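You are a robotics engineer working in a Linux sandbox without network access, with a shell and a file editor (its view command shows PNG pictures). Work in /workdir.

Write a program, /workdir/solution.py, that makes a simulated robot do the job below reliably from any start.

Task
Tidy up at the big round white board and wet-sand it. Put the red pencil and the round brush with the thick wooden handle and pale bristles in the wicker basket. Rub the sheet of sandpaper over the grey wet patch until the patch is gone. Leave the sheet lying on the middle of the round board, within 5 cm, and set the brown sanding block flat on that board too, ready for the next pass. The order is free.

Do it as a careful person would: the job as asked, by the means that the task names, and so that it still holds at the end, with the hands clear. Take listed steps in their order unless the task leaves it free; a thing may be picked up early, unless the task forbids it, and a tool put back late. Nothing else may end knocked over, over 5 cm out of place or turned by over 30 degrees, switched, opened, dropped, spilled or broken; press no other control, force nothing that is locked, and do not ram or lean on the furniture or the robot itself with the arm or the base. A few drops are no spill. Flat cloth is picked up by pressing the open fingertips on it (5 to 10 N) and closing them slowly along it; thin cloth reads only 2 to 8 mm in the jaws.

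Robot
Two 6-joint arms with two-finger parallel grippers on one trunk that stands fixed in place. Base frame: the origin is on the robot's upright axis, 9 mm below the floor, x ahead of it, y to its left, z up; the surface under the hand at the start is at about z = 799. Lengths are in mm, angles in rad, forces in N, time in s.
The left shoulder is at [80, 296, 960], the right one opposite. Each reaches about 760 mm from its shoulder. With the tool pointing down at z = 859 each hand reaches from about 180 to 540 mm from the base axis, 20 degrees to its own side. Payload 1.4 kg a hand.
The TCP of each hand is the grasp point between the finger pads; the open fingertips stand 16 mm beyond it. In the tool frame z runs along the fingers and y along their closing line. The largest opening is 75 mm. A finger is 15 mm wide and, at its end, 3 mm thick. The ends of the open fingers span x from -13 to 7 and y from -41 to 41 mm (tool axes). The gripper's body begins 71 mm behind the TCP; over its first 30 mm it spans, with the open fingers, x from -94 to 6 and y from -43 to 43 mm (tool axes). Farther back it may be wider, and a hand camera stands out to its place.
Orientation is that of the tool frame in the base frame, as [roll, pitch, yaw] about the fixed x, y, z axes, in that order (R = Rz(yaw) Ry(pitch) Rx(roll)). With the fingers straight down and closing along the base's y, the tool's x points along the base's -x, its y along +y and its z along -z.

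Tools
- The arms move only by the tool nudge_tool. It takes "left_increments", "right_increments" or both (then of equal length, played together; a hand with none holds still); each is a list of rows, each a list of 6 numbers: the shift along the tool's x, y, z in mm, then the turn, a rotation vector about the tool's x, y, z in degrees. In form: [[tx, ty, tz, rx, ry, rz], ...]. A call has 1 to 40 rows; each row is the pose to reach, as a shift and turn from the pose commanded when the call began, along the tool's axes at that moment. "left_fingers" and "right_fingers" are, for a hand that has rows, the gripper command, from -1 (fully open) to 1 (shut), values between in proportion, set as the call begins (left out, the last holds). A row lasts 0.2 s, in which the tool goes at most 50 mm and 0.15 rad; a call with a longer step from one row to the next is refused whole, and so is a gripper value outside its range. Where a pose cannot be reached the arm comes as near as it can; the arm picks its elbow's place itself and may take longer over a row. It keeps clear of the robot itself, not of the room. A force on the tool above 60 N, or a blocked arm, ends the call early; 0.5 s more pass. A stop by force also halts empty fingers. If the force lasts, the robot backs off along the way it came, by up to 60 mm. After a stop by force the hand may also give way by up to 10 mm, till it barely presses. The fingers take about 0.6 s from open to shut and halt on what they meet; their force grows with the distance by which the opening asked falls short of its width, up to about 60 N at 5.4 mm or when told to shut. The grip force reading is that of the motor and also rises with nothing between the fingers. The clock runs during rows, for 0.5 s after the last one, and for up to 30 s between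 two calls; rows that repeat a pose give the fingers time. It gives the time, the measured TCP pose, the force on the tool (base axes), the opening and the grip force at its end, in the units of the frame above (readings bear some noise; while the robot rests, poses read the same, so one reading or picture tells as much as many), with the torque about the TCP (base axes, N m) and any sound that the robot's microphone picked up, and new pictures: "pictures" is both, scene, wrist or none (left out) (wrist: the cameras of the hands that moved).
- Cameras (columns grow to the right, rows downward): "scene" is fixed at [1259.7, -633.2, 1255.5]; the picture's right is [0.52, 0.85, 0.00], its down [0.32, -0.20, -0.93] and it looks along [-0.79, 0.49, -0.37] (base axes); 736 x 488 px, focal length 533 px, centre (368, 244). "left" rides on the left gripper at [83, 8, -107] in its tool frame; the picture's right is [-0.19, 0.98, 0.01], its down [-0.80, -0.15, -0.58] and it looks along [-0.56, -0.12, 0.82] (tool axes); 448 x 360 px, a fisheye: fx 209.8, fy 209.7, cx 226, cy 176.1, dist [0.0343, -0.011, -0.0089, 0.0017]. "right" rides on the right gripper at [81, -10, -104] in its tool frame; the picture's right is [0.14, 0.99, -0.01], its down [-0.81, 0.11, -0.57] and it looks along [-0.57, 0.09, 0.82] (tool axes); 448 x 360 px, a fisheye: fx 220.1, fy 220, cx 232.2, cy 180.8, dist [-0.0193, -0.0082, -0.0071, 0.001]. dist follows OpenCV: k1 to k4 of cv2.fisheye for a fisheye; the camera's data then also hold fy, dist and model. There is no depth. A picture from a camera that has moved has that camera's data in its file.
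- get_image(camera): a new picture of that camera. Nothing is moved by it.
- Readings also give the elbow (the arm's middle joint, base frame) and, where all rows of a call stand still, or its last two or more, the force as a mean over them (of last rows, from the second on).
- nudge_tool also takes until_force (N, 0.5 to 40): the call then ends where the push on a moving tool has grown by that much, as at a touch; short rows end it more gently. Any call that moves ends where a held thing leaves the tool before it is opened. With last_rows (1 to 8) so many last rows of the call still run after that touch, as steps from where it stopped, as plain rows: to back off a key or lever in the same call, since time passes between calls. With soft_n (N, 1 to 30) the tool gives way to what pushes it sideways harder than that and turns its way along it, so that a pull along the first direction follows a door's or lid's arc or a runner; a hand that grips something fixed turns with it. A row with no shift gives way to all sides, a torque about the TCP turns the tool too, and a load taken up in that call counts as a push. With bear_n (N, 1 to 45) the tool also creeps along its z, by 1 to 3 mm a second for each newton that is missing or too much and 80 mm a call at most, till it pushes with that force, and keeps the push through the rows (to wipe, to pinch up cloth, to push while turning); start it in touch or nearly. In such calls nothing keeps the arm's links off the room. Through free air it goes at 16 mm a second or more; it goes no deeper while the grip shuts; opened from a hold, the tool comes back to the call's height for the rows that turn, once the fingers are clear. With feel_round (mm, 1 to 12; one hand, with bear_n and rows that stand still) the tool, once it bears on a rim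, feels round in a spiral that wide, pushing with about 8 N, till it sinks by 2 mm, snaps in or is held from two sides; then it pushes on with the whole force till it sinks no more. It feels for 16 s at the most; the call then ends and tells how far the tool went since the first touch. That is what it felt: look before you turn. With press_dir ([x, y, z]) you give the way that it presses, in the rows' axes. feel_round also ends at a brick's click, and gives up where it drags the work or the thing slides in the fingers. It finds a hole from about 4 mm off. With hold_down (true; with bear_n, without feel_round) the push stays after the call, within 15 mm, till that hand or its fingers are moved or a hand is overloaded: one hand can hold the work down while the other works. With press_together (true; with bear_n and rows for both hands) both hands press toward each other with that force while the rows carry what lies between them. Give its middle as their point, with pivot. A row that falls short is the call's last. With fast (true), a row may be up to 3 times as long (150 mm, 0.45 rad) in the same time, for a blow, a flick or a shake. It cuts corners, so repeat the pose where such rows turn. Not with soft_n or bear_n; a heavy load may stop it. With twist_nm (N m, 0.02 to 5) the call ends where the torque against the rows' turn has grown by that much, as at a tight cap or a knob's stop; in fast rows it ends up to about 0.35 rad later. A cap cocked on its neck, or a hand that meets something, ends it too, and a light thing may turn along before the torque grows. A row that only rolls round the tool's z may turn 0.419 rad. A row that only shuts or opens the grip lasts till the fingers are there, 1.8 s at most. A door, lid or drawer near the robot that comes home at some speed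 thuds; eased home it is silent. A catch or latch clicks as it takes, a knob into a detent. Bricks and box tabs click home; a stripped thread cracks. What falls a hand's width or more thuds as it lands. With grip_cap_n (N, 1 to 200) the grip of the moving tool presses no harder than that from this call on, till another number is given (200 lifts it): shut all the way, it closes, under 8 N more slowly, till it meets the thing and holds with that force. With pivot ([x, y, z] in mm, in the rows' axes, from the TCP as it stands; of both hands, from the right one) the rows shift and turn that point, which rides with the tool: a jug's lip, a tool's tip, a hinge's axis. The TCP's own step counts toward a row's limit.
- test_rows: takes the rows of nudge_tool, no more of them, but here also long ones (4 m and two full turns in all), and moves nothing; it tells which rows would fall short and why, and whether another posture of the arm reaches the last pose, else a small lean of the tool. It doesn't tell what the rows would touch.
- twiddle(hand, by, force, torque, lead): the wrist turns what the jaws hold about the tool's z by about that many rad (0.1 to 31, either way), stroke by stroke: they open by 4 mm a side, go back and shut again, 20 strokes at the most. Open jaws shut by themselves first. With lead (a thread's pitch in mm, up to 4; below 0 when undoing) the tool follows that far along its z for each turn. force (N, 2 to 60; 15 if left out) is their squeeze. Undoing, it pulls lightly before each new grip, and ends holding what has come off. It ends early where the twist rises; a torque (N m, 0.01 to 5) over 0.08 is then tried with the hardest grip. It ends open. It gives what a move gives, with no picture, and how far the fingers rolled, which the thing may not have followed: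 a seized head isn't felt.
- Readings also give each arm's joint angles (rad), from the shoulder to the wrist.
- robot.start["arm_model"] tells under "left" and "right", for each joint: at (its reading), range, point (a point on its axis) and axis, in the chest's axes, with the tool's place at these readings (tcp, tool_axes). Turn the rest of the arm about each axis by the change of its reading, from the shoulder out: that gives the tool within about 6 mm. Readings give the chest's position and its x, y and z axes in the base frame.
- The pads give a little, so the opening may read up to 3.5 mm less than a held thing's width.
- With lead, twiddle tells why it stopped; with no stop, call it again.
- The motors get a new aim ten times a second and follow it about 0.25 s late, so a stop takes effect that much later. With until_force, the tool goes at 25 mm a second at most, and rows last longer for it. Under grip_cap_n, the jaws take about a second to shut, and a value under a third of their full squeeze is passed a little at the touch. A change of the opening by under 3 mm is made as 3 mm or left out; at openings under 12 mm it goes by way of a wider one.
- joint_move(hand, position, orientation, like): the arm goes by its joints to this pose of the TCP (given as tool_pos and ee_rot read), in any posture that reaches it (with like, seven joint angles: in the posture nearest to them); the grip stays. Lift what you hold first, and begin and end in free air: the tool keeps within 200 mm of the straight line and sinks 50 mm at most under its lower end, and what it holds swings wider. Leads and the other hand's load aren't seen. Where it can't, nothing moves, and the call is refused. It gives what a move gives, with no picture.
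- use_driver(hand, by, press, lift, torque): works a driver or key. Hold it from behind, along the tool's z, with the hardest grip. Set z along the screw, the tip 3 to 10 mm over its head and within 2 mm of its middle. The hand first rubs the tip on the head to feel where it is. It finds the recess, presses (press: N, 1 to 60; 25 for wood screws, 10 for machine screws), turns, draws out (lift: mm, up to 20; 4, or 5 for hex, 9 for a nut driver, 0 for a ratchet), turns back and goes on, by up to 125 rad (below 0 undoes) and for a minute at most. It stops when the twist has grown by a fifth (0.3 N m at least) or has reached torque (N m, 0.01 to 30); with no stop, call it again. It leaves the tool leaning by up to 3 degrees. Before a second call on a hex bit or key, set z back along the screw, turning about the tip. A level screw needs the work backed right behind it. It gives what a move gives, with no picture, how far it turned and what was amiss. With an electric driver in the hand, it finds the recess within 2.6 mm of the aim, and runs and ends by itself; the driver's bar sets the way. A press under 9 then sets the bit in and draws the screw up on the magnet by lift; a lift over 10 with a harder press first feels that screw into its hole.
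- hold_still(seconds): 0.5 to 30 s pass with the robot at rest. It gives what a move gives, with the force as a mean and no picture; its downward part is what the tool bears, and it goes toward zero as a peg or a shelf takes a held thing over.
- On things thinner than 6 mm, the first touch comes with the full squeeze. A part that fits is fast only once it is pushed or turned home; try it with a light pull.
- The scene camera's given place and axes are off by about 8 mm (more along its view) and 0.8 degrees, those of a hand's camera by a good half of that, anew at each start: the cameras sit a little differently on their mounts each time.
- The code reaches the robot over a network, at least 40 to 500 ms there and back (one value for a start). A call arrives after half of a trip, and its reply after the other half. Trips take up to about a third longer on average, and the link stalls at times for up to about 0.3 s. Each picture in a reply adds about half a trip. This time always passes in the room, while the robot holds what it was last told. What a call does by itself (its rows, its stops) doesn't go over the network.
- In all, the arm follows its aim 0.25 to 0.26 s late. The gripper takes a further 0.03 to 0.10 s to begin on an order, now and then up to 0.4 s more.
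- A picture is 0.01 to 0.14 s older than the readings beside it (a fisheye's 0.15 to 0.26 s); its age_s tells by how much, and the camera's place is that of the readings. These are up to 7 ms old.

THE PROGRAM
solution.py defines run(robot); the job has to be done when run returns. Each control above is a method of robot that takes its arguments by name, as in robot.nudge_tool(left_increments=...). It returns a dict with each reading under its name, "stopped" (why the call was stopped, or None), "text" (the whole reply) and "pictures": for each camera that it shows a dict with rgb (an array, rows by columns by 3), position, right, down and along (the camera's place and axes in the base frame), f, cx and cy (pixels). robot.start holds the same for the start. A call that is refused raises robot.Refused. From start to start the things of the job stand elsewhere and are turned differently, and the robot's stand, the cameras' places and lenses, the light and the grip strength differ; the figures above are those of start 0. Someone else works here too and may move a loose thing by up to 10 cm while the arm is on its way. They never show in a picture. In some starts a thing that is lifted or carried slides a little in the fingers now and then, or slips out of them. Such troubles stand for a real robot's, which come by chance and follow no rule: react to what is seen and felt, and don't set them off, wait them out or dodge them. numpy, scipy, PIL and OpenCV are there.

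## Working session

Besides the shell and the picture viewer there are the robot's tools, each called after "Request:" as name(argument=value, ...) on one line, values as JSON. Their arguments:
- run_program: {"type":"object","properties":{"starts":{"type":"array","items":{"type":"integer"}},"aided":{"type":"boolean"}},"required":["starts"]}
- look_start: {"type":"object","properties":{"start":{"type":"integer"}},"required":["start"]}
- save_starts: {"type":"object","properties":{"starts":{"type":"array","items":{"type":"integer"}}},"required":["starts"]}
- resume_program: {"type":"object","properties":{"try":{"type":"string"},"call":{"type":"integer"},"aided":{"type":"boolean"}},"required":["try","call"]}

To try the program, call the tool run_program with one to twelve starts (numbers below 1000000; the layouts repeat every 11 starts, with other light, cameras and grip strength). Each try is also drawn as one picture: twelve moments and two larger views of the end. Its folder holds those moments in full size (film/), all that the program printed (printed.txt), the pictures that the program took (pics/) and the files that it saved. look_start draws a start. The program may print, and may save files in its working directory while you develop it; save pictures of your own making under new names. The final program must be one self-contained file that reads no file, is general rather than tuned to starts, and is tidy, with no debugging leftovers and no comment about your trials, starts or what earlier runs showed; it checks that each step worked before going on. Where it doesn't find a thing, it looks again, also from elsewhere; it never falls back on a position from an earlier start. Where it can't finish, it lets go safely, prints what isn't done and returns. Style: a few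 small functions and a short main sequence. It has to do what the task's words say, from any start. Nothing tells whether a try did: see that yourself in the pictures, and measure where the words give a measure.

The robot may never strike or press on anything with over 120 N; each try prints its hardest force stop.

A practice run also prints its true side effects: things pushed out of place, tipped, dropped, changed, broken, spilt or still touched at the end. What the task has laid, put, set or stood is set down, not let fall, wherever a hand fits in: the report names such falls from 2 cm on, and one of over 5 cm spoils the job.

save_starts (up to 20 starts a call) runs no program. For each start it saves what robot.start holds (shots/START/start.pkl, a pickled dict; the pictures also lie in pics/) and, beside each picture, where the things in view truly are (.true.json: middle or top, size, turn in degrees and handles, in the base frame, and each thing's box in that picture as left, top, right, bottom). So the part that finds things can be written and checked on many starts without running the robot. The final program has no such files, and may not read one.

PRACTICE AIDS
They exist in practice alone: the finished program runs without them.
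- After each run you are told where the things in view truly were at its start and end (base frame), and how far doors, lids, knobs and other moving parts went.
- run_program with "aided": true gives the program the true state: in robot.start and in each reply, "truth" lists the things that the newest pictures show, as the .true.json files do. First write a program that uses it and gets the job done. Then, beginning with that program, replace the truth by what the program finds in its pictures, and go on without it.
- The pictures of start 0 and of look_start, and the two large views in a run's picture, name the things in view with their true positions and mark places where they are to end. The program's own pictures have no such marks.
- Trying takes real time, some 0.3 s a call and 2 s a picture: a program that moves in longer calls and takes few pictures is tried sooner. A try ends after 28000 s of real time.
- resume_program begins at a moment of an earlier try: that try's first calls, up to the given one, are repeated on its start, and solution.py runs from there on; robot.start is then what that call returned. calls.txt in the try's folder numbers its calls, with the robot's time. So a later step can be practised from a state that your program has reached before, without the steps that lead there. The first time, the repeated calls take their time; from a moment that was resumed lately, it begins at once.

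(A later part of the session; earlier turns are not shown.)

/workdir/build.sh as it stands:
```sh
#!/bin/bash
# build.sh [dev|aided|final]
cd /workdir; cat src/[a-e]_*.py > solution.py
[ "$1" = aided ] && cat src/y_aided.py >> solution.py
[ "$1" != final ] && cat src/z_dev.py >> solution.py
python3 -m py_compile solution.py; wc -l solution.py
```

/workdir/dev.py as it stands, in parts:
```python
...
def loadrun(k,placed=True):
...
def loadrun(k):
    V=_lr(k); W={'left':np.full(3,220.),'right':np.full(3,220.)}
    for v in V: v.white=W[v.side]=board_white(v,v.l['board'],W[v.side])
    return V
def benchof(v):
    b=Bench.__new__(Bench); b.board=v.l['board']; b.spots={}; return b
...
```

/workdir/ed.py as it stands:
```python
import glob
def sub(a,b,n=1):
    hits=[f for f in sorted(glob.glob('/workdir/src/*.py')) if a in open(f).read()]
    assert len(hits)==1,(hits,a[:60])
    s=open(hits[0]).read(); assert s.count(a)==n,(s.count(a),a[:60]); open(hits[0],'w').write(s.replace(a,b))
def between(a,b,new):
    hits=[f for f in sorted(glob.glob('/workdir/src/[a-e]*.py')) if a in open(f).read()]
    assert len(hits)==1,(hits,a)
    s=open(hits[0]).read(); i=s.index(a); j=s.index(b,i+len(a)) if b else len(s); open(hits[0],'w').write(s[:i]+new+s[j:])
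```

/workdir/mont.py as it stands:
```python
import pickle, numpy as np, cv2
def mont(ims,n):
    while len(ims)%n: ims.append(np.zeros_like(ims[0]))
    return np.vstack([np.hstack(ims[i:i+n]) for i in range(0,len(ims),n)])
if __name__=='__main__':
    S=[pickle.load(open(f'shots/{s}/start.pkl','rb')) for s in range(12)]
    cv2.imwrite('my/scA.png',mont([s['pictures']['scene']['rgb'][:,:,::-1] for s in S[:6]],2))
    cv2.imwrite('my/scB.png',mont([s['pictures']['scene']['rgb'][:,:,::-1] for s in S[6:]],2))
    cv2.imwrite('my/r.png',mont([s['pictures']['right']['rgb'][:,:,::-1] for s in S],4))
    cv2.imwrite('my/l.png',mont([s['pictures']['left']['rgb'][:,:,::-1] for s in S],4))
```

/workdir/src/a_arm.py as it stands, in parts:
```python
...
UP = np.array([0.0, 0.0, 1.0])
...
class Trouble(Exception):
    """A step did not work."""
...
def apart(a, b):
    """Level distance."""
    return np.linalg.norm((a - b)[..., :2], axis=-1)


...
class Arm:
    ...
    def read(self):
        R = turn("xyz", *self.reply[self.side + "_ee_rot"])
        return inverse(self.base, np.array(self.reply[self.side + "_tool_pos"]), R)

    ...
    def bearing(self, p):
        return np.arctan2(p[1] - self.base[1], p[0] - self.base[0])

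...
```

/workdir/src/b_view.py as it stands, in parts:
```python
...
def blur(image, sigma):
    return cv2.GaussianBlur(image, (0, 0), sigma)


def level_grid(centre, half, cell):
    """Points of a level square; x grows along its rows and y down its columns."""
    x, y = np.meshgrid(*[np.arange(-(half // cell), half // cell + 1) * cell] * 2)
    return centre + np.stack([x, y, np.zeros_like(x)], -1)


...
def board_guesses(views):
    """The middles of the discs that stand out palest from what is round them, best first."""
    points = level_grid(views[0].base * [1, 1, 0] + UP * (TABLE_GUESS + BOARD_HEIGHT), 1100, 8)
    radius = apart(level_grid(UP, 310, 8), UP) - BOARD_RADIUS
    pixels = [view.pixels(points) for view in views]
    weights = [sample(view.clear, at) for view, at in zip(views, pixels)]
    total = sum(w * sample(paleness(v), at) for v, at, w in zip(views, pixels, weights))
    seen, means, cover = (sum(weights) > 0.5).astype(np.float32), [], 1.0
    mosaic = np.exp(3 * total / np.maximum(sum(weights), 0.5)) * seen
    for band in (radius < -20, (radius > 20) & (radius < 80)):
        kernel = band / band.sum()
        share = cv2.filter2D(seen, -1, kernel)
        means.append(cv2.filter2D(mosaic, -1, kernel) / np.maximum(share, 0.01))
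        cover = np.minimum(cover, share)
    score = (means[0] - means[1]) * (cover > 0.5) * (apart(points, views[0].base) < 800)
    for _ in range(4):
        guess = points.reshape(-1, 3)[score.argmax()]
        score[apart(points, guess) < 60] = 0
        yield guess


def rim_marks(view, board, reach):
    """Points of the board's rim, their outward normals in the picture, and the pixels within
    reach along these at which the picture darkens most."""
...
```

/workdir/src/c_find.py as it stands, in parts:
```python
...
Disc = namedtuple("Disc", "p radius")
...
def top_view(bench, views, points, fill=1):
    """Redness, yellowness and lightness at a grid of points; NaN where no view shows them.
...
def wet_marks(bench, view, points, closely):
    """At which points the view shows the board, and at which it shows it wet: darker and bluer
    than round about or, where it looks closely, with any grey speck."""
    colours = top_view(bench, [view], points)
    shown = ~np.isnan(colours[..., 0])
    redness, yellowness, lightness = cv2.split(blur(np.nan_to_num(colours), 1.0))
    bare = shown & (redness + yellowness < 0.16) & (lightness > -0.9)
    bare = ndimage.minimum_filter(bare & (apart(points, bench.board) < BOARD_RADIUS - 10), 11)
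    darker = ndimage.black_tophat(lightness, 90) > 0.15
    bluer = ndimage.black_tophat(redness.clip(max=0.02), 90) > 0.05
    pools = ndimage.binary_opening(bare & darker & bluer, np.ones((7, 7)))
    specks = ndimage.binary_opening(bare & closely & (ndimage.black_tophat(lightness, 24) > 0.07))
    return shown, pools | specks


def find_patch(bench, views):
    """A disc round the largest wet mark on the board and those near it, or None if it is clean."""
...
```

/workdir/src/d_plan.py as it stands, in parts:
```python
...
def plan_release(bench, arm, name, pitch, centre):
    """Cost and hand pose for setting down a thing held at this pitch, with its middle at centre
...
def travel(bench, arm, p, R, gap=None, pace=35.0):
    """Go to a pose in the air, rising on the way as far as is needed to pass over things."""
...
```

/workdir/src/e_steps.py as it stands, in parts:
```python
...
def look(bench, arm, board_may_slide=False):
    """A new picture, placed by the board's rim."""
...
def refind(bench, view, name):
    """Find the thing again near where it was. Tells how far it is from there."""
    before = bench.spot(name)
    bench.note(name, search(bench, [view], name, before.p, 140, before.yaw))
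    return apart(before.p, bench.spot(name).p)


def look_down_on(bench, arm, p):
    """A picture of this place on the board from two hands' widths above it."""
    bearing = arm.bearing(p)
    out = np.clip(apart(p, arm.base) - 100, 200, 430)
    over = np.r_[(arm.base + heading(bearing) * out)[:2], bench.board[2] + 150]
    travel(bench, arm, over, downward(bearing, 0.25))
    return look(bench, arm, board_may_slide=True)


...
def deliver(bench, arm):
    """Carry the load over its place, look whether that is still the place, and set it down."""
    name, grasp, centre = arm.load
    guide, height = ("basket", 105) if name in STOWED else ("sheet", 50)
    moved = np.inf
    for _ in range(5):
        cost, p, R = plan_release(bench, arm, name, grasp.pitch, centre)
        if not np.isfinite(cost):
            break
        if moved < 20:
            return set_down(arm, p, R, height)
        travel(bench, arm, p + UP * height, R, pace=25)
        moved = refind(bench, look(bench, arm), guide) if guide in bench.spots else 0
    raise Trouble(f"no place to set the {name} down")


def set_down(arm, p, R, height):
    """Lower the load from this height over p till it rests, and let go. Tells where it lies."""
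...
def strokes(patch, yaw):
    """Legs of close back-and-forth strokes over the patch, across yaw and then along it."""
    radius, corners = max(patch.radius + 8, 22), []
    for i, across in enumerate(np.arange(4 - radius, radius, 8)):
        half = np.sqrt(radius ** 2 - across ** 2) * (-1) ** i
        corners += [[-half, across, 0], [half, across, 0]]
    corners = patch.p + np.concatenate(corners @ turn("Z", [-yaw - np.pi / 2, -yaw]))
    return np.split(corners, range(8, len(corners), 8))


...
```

View /workdir/my/a.png

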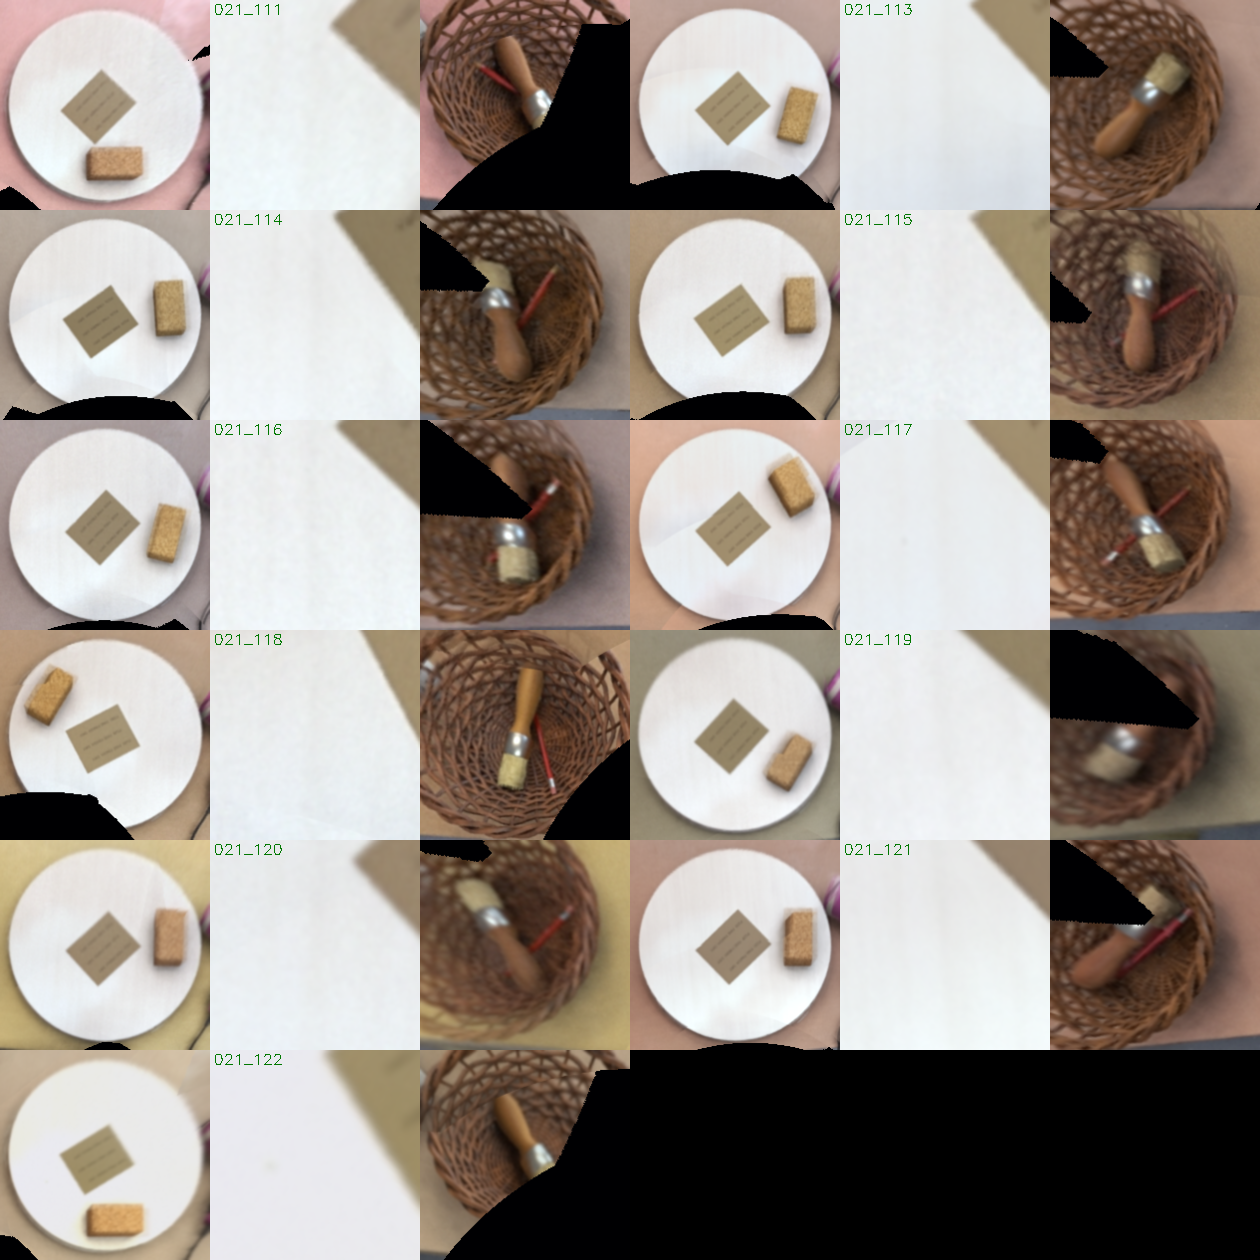

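```bash
cd /workdir && cat dev.py; cat > t31.py <<'E'
exec(open('dev.py').read())
ims=[]
for k in sys.argv[1:]:
    V=loadrun(k); P=[v.l['spots']['patch'][0]-v.l['board'] for v in V if 'patch' in v.l['spots']][0]
    row=[]
    vs=[V[4]]+[v for v in V if 'look_down_on' in v.tag][-1:]+V[-4:]
    for v in vs:
        b=benchof(v); c=top_view(b,[v],level_grid(b.board+P,50,0.5))[...,2]; m=np.nanpercentile(c,70)
        im=cv2.cvtColor((np.nan_to_num(c-m,nan=-9)*1200+200).clip(0,255).astype('uint8').T[::-1,::-1].copy(),cv2.COLOR_GRAY2BGR); row.append(im)
    im=np.hstack(row); cv2.putText(im,k,(203,14),0,.5,(0,120,0),1); ims.append(im)
cv2.imwrite('my/a.png',np.vstack(ims))
E
python3 t31.py 21_117 21_122 21_120 21_115; grep "find_patch" runs/021_start*/out.txt | cut -c1-150
```

```text
import glob,pickle,sys,time
exec(''.join(open(f).read() for f in sorted(glob.glob('/workdir/src/[a-e]_*.py'))))
from mont import mont
np.set_printoptions(precision=1,suppress=True,linewidth=200)
class Rb: pass
N={'pencil':'pencil','brush':'round wax brush','block':'sanding block','basket':'wicker basket','bottle':'spray bottle','sheet':'220-grit sandpaper'}
def rundir(k): return glob.glob('/workdir/runs/%03d_start%s'%(int(str(k).split('_')[0]),(str(k)+'_*').split('_')[1]))[0]
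def loadrun(k,placed=True):
    L=pickle.load(open(rundir(k)+'/log.pkl','rb')); rb=Rb(); rb.start=L['start']; V=[]
    for i,l in enumerate(L['views']):
        a=Arm(rb,l['side']); a.reply=l['reply']; pic=l['reply']['pictures'][l['side']]
        p,R=forward(a.base,a.read()); a.lens_shift=l['pose'][2]-(pic['position']-p)@R
        v=View(a,pic)
        if placed: v.p,v.R=l['pose'][:2]; v.eye=v.p+v.R@v.lens
        v.l=l; v.n=i; v.tag=l['tag']; v.side=l['side']; v.arm=a; V.append(v)
    return V
def rimpic(v,board=None):
    im=v.rgb[:,:,::-1].astype('uint8').copy(); board=v.l['board'] if board is None else board
    for u in v.pixels(board+BOARD_RADIUS*heading(np.linspace(0,6.28,80))): cv2.circle(im,tuple(int(round(x)) for x in u),1,(0,255,0),-1)
    im[cv2.Canny((v.clear*255).astype('uint8'),50,100)>0]=(255,100,0)
    cv2.putText(im,f"{v.n} {v.tag[-26:-5]}",(3,14),0,.5,(0,255,0),1); return im
_lr=loadrun
def loadrun(k):
    V=_lr(k); W={'left':np.full(3,220.),'right':np.full(3,220.)}
    for v in V: v.white=W[v.side]=board_white(v,v.l['board'],W[v.side])
    return V
def benchof(v):
    b=Bench.__new__(Bench); b.board=v.l['board']; b.spots={}; return b
def outl(name,s):
    c=np.concatenate([np.array(c,float) for _,c in LOOKS[name].outline]); c=np.r_[c,c[::-1]*[1,-1]]
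    return s.p+np.c_[c,np.full(len(c),LOOKS[name].level-LOOKS[name].middle)]@turn('Z',-s.yaw)
def drawn(v,spots):
    im=v.rgb[:,:,::-1].astype('uint8').copy()
    for n,s in spots.items():
        if n in LOOKS:
            o=outl(n,Spot(*s)); o=np.concatenate([np.linspace(a,b,int(np.linalg.norm(a-b)/8)+2) for a,b in zip(o,np.roll(o,-1,0))])
            for u in v.pixels(o).round().astype(int): cv2.circle(im,(int(u[0]),int(u[1])),0,(0,255,0),-1)
    cv2.putText(im,f"{v.n} {v.tag[-26:-5]}",(3,14),0,.5,(0,255,0),1); return im
RUNS=['8_0','8_1','8_2','8_5','9_10','9_11','9_12','9_16','9_3','9_6']
runs/021_start111/out.txt:# find_patch Disc(p=array([ 412.5, -627.8,  812.9]), radius=27.318641662597656)
runs/021_start111/out.txt:# find_patch Disc(p=array([ 413.3, -599.8,  812.9]), radius=4.555639266967773)
runs/021_start111/out.txt:# find_patch None
runs/021_start111/out.txt:# find_patch None
runs/021_start111/out.txt:# find_patch None
runs/021_start113/out.txt:# find_patch Disc(p=array([ 378.2, -259.9,  815.4]), radius=26.837276458740234)
runs/021_start113/out.txt:# find_patch Disc(p=array([ 374.7, -234.4,  815.4]), radius=3.8079864978790283)
runs/021_start113/out.txt:# find_patch None
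runs/021_start113/out.txt:# find_patch None
runs/021_start114/out.txt:# find_patch Disc(p=array([ 400.3, -244.5,  815.4]), radius=27.85601043701172)
runs/021_start114/out.txt:# find_patch None
runs/021_start114/out.txt:# find_patch None
runs/021_start115/out.txt:# find_patch Disc(p=array([ 423.9, -273.4,  817.5]), radius=26.215553283691406)
runs/021_start115/out.txt:# find_patch None
runs/021_start115/out.txt:# find_patch None
runs/021_start116/out.txt:# find_patch Disc(p=array([ 437.2, -211.7,  813. ]), radius=28.049449920654297)
runs/021_start116/out.txt:# find_patch None
runs/021_start116/out.txt:# find_patch None
runs/021_start117/out.txt:# find_patch Disc(p=array([ 403.5, -197.7,  818.2]), radius=27.92546844482422)
runs/021_start117/out.txt:# find_patch None
runs/021_start117/out.txt:# find_patch None
runs/021_start118/out.txt:# find_patch Disc(p=array([ 381., -438.,  810.]), radius=27.755800247192383)
runs/021_start118/out.txt:# find_patch Disc(p=array([ 376.6, -409.6,  810. ]), radius=2.1667587757110596)
runs/021_start118/out.txt:# find_patch None
runs/021_start118/out.txt:# find_patch None
runs/021_start119/out.txt:# find_patch Disc(p=array([ 487.4, -142. ,  816. ]), radius=28.106779098510742)
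runs/021_start119/out.txt:# find_patch None
runs/021_start119/out.txt:# find_patch None
runs/021_start120/out.txt:# find_patch Disc(p=array([ 392. , -251.7,  806.2]), radius=28.094100952148438)
runs/021_start120/out.txt:# find_patch Disc(p=array([ 390.1, -247.7,  805.5]), radius=31.36176109313965)
runs/021_start120/out.txt:# find_patch None
runs/021_start120/out.txt:# find_patch None
runs/021_start121/out.txt:# find_patch Disc(p=array([ 447.6, -194.2,  820.3]), radius=28.943195343017578)
runs/021_start121/out.txt:# find_patch None
runs/021_start121/out.txt:# find_patch None
runs/021_start122/out.txt:# find_patch Disc(p=array([ 413.5, -628.9,  813.2]), radius=23.452369689941406)
runs/021_start122/out.txt:# find_patch None
runs/021_start122/out.txt:# find_patch None
runs/021_start122/out.txt:# find_patch None
runs/021_start122/out.txt:# find_patch None
runs/021_start122/out.txt:# find_patch None
numpy/lib/_nanfunctions_impl.py:1406: RuntimeWarning: All-NaN slice encountered
  return _nanquantile_unchecked(
```

View /workdir/my/a.png

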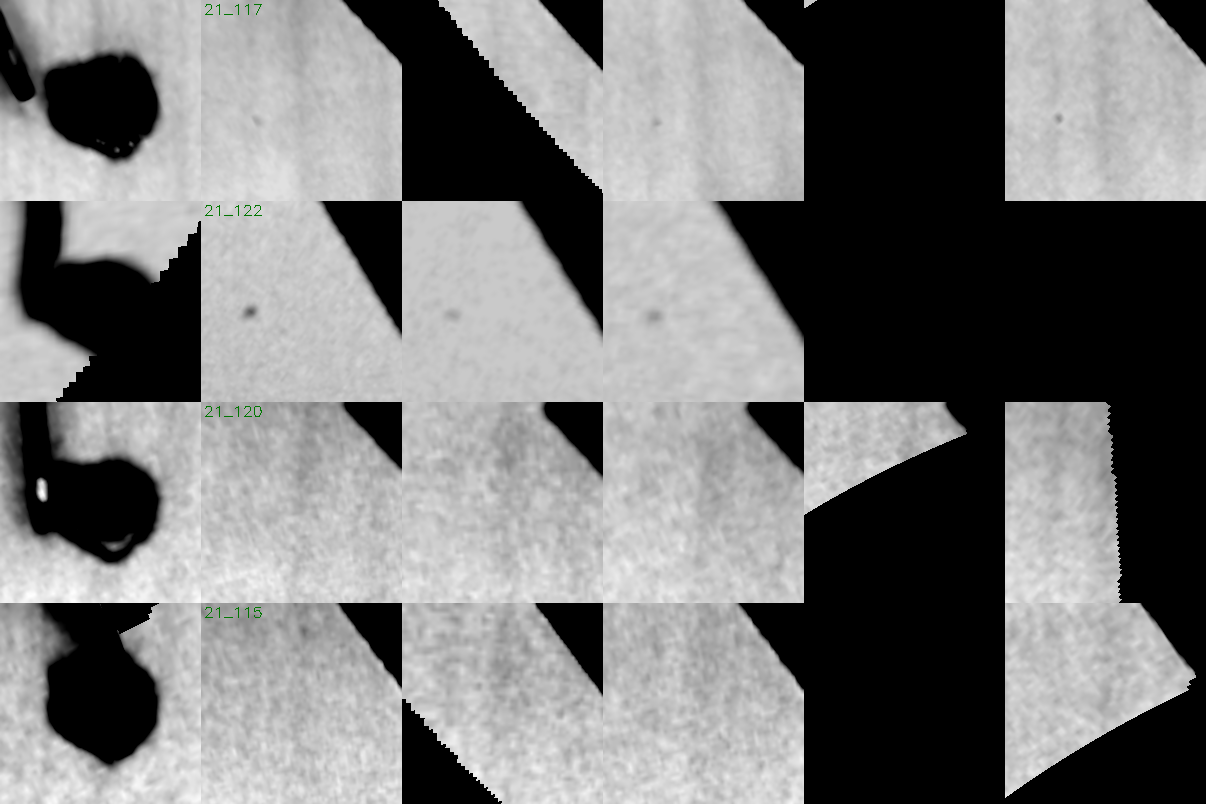

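```bash
cd /workdir && cat > t32.py <<'E'
exec(open('dev.py').read())
for d in sorted(glob.glob('runs/%03d_start*'%int(sys.argv[1]))):
    k=d[5:8]+'_'+d.split('start')[1]; V=loadrun(k)
    S=[v for v in V if 'slide_sheet/look' in v.tag and 'patch' in v.l['spots']]
    P=Disc(*S[0].l['spots']['patch']); S=[v for v in S if np.allclose(v.l['spots']['patch'][0],P.p)]
    L=strokes(P,S[0].arm.bearing(P.p)); 
    i0=int(np.argmin([sum(apart(v.p,l[-1]) for v,l in zip(S[i:],L)) if i+len(L)<=len(S) else 1e9 for i in range(len(S))]))
    print(k,'r%.0f'%P.radius,'bearing %.0f'%np.degrees(S[0].arm.bearing(P.p)),'arrive',(S[i0-1].p-P.p)[:2],' '.join('%s>%s'%((l[-1]-P.p)[:2].round().astype(int),(v.p-l[-1])[:2].round().astype(int)) for v,l in zip(S[i0:],L)),'board',(S[i0+2].l['board']-V[4].l['board'])[:2])
E
python3 t32.py 21; python3 t32.py 20; grep "find_patch Disc" runs/020_start*/out.txt runs/018_start*/out.txt| cut -c1-150
```

```text
021_111 r27 bearing -43 arrive [-3.2 -6.4] [-18 -30]>[5 6] [-35  -2]>[8 4] [ 13 -33]>[-3 -1] [34 -9]>[-2  3] [32 15]>[-2  2] board [-4.5  5.5]
021_113 r27 bearing 7 arrive [ 4.2 -2.3] [ 11 -33]>[11 14] [-22 -27]>[9 9] [ 33 -11]>[ 2 -3] [28 21]>[-1  2] [ 6 34]>[-1 -2] board [4.4 4.5]
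021_114 r28 bearing 9 arrive [ 5.4 -0.1] [ 13 -33]>[ 9 15] [-20 -30]>[11 13] [ 34 -10]>[1 0] [29 21]>[0 6] [11 34]>[4 3] board [6.  6.9]
021_115 r26 bearing 4 arrive [ 3.7 -0.3] [  9 -33]>[ 9 11] [-24 -24]>[8 5] [ 32 -12]>[ 2 -5] [28 20]>[1 1] [ 3 34]>[ 2 -1] board [4.5 3.3]
021_116 r28 bearing 13 arrive [ 2.  -1.8] [ 16 -32]>[ 4 11] [-17 -32]>[5 8] [35 -8]>[ 1 -6] [28 23]>[5 5] [ 9 35]>[-1 -1] board [2.4 3.3]
021_117 r28 bearing 17 arrive [ 0.1 -1.3] [ 18 -31]>[1 9] [-15 -32]>[2 5] [35 -6]>[-1 -6] [26 25]>[ 1 -1] [ 6 35]>[-3 -3] board [2.2 2.2]
021_118 r28 bearing -23 arrive [-4.8 -3.5] [ -7 -35]>[9 8] [-33 -15]>[4 5] [ 23 -27]>[-3 -3] [36  2]>[-2  4] [27 24]>[-1  1] board [-2.2  3.4]
021_119 r28 bearing 20 arrive [3.5 1.9] [ 20 -30]>[ 5 19] [-13 -34]>[ 8 15] [36 -4]>[ 5 -2] [25 26]>[5 5] [ 5 36]>[5 4] board [3.  6.3]
021_120 r31 bearing 9 arrive [9.1 1.8] [ 17 -35]>[13 12] [-15 -36]>[11  5] [-24 -31]>[18  2] [-39  -2]>[17  1] [-20  34]>[18  2] board [7.6 1.3]
021_121 r29 bearing 15 arrive [3.2 1.3] [ 18 -32]>[6 8] [-15 -34]>[8 9] [36 -8]>[ 3 -6] [29 23]>[3 5] [11 35]>[2 1] board [3.9 5.4]
021_122 r23 bearing -43 arrive [ 2.9 -5.6] [-19 -25]>[15  9] [-30  10]>[15  2] [-25  19]>[ 7 -9] [10 30]>[ 9 -5] board [5.2 2.6]
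020_101 r32 bearing 13 arrive [ 5.1 -1.3] [ 20 -34]>[ 6 12] [-13 -38]>[ 7 11] [-22 -33]>[12  2] [-39  -4]>[13  1] [-23  32]>[15  4] board [2.9 0.8]
020_103 r30 bearing 10 arrive [3.7 1.4] [ 17 -35]>[ 6 11] [-16 -35]>[ 7 11] [-23 -31]>[13  3] [-38  -1]>[13  2] [-14  36]>[14  5] board [5.4 2.5]
020_104 r29 bearing 4 arrive [ 4.3 -0.9] [ 12 -35]>[ 7 11] [-21 -31]>[6 7] [ 34 -15]>[ 2 -3] [33 17]>[5 2] [18 32]>[-1  1] board [4.3 3. ]
020_105 r33 bearing 14 arrive [ 2.  -0.7] [ 22 -34]>[ 5 13] [-10 -39]>[4 5] [-21 -35]>[12  2] [-40  -7]>[11 -1] [-28  29]>[14  3] board [3.  1.1]
020_107 r27 bearing -23 arrive [-0.4 -7.1] [ -7 -34]>[13  9] [-33 -12]>[9 1] [ 23 -26]>[-4  0] [35  4]>[3 0] [23 26]>[3 0] board [3.1 1.4]
020_108 r30 bearing 21 arrive [4.2 0.3] [ 22 -31]>[ 4 12] [-10 -36]>[ 6 12] [37 -5]>[ 4 -1] [28 26]>[1 2] [10 36]>[2 3] board [3.1 6.8]
020_109 r34 bearing 10 arrive [ 6.4 -3.9] [ 20 -37]>[11 10] [-12 -40]>[8 4] [-24 -34]>[16  0] [-42  -5]>[14  0] [-30  30]>[15  2] board [5.6 1.1]
020_110 r29 bearing 16 arrive [ 1.  -3.2] [ 19 -32]>[ 3 12] [-14 -35]>[ 5 10] [37 -8]>[ 0 -5] [29 23]>[3 2] [13 35]>[1 0] board [2.  3.5]
020_111 r40 bearing -32 arrive [-98.7 -53.6] [ -6 -48]>[-45  32] [-35 -33]>[33 44] [-47   7]>[ 40 -50] [-48   6]>[ 13 -32] [-33  35]>[-10 -20] [ 7 47]>[-53 -33] board [ 3.1 11.3]
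020_112 r30 bearing 13 arrive [5.5 2. ] [ 18 -34]>[ 6 10] [-14 -36]>[7 9] [-21 -32]>[16  2] [-38  -3]>[14  0] [-17  35]>[17  3] board [4.3 1.1]
runs/020_start101/out.txt:# find_patch Disc(p=array([ 475.6, -206.4,  819.8]), radius=31.54507064819336)
runs/020_start103/out.txt:# find_patch Disc(p=array([ 397.4, -241.9,  814.7]), radius=30.39748764038086)
runs/020_start104/out.txt:# find_patch Disc(p=array([ 421.3, -273.5,  819.7]), radius=29.142440795898438)
runs/020_start105/out.txt:# find_patch Disc(p=array([ 437.4, -205.9,  811.9]), radius=32.64494323730469)
runs/020_start107/out.txt:# find_patch Disc(p=array([ 377.4, -436.2,  810.3]), radius=26.811460494995117)
runs/020_start108/out.txt:# find_patch Disc(p=array([ 485.7, -140.2,  815.8]), radius=29.686140060424805)
runs/020_start109/out.txt:# find_patch Disc(p=array([ 390. , -243.6,  805.9]), radius=33.824058532714844)
runs/020_start110/out.txt:# find_patch Disc(p=array([ 446.5, -192.1,  818.6]), radius=29.4732666015625)
runs/020_start111/out.txt:# find_patch Disc(p=array([ 583.4, -626.3,  811.8]), radius=39.9246711730957)
runs/020_start112/out.txt:# find_patch Disc(p=array([ 477.1, -207. ,  819.9]), radius=30.48406982421875)
runs/018_start100/out.txt:# find_patch Disc(p=array([ 411.1, -627. ,  812. ]), radius=29.675199508666992)
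runs/018_start101/out.txt:# find_patch Disc(p=array([ 475.7, -205.5,  820.4]), radius=32.01011657714844)
runs/018_start102/out.txt:# find_patch Disc(p=array([ 374.5, -259.1,  813.8]), radius=29.91933250427246)
runs/018_start103/out.txt:# find_patch Disc(p=array([ 396.9, -242.1,  813.9]), radius=29.960853576660156)
runs/018_start103/out.txt:# find_patch Disc(p=array([ 397.8, -240.8,  814.7]), radius=30.173194885253906)
runs/018_start103/out.txt:# find_patch Disc(p=array([ 397.3, -243.1,  812.7]), radius=30.038558959960938)
runs/018_start103/out.txt:# find_patch Disc(p=array([ 397.2, -241.8,  814.8]), radius=30.47466278076172)
runs/018_start103/out.txt:# find_patch Disc(p=array([ 397.3, -240.7,  815. ]), radius=29.998920440673828)
runs/018_start104/out.txt:# find_patch Disc(p=array([ 421.6, -273.3,  819.7]), radius=29.370037078857422)
runs/018_start104/out.txt:# find_patch Disc(p=array([ 422.1, -272.8,  821.2]), radius=29.54265594482422)
runs/018_start104/out.txt:# find_patch Disc(p=array([ 421.3, -271.5,  819.8]), radius=29.887216567993164)
runs/018_start104/out.txt:# find_patch Disc(p=array([ 421.9, -272.5,  819.5]), radius=29.310314178466797)
runs/018_start105/out.txt:# find_patch Disc(p=array([ 436.6, -206.3,  811.9]), radius=32.5577392578125)
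runs/018_start105/out.txt:# find_patch Disc(p=array([ 435.4, -208.5,  811.7]), radius=29.719701766967773)
runs/018_start106/out.txt:# find_patch Disc(p=array([ 401.2, -197.2,  817.8]), radius=30.654287338256836)
runs/018_start106/out.txt:# find_patch Disc(p=array([ 401. , -196.1,  819.3]), radius=29.721797943115234)
runs/018_start22/out.txt:# find_patch Disc(p=array([ 445.9, -192.5,  821.4]), radius=30.88697624206543)
```

```bash
cd /workdir && python3 - <<'E'
from ed import *
sub('max(patch.radius + 8, 22)','max(patch.radius + 14, 26)')
between('''    moved = np.inf
    for _ in range(5):''','''    raise Trouble(f"no place to set''','''    for _ in range(4):
        cost, p, R = plan_release(bench, arm, name, grasp.pitch, centre)
        if not np.isfinite(cost):
            break
        travel(bench, arm, p + UP * height, R, pace=25)
        if guide not in bench.spots or refind(bench, look(bench, arm), guide) < 20:
            return set_down(arm, p, R, height)
''')
E
cat > t33.py <<'E'
exec(open('dev.py').read())
from multiprocessing import Pool
def one(k):
    V=loadrun(k); b=benchof(V[2]); b.wet_zone=None; p=find_patch(b,V[2:7]); zone=Disc(p.p-b.board,p.radius+12); s=''
    last=max([v.n for v in V if 'slide_sheet' in v.tag]+[0])
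    if not last: return k
    for v in V[last:]:
        if v.side=='right' and ('survey' in v.tag or 'look_down' in v.tag):
            b=benchof(v); pts=level_grid(b.board+zone.p,80,1); c=top_view(b,[v],pts); shown=~np.isnan(c[...,0]); close=apart(pts,b.board+zone.p)<zone.radius
            r,y,l=cv2.split(blur(np.nan_to_num(c),1.0)); bare=ndimage.minimum_filter(shown&(r+y<.16)&(l>-.9),11)
            d=ndimage.grey_erosion(ndimage.black_tophat(l,24)*(bare&close),footprint=ndimage.generate_binary_structure(2,1))
            if (bare&close).any(): s+=' %s%3.0f'%('D' if 'look_down' in v.tag else '',1000*d.max())
    return k+s
K=[d[5:8]+'_'+d.split('start')[1] for r in sys.argv[1:] for d in sorted(glob.glob('runs/%03d_start*'%int(r)))]
print('\n'.join(Pool(2).map(one,K,1)))
E
python3 t33.py 10 11 18 20 21
```

```text
010_1 D 32  40  30  37
010_10 D 39  27  27  26  28  28
010_7 D 23  20  19
011_22 D 23  21  22  21  22
011_24 D 33  34  30  32  31  37
011_25 D 33  27  28  32
011_26 D 23  21  25  23
011_27 D 32  40  36  27
011_28 D 26  28  30  27
011_29 D 28  13  26  25
011_30 D 14   4  13  17
011_31 D 22  15  22  21  19
018_100 D 23  30  26  29
018_101
018_102 D 33  12  26  22
018_103
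018_104 D 22  24  22  13
018_105
018_106 D 21  19  22  22  19  16  17  14  25  22  22  23  18  22  25
018_22 D 27  23  25  27
020_101 D 37  45  36  19  35
020_103 D 22  19  22  24
020_104 D 29  21  21  13
020_105 D 26  15  25  32
020_107 D 15  16  12
020_108 D 30  27  35
020_109 D 22  20  25  22
020_110 D 29  28  34  25
020_111 D236  18  55 120 115 280
020_112 D 19  29  22  19  25
021_111 D 29  39  31  29
021_113 D 22   8  18  19
021_114 D 25  11  26  26
021_115 D 38  36  29  29
021_116 D 35  21  33  37
021_117 D 20  16  22  26
021_118 D 26  26  32
021_119 D 25  23  25  26
021_120 D 32  36  37  26  24  25
021_121 D 28  10  23  25
021_122 D 62  17  25  36
```

```bash
cd /workdir && python3 - <<'E'
from ed import *
sub('''    pools = ndimage.binary_opening(bare & darker & bluer, np.ones((7, 7)))
    specks = ndimage.binary_opening(bare & closely & (ndimage.black_tophat(lightness, 24) > 0.07))
    return shown, pools | specks
''','''    specks = ndimage.black_tophat(lightness, 24) > 0.055
    pools = ndimage.binary_opening(bare & darker & bluer, np.ones((7, 7)))
    return shown, pools | ndimage.binary_opening(bare & closely & specks)
''')
E
bash build.sh dev
```

```text
1196 solution.py
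```

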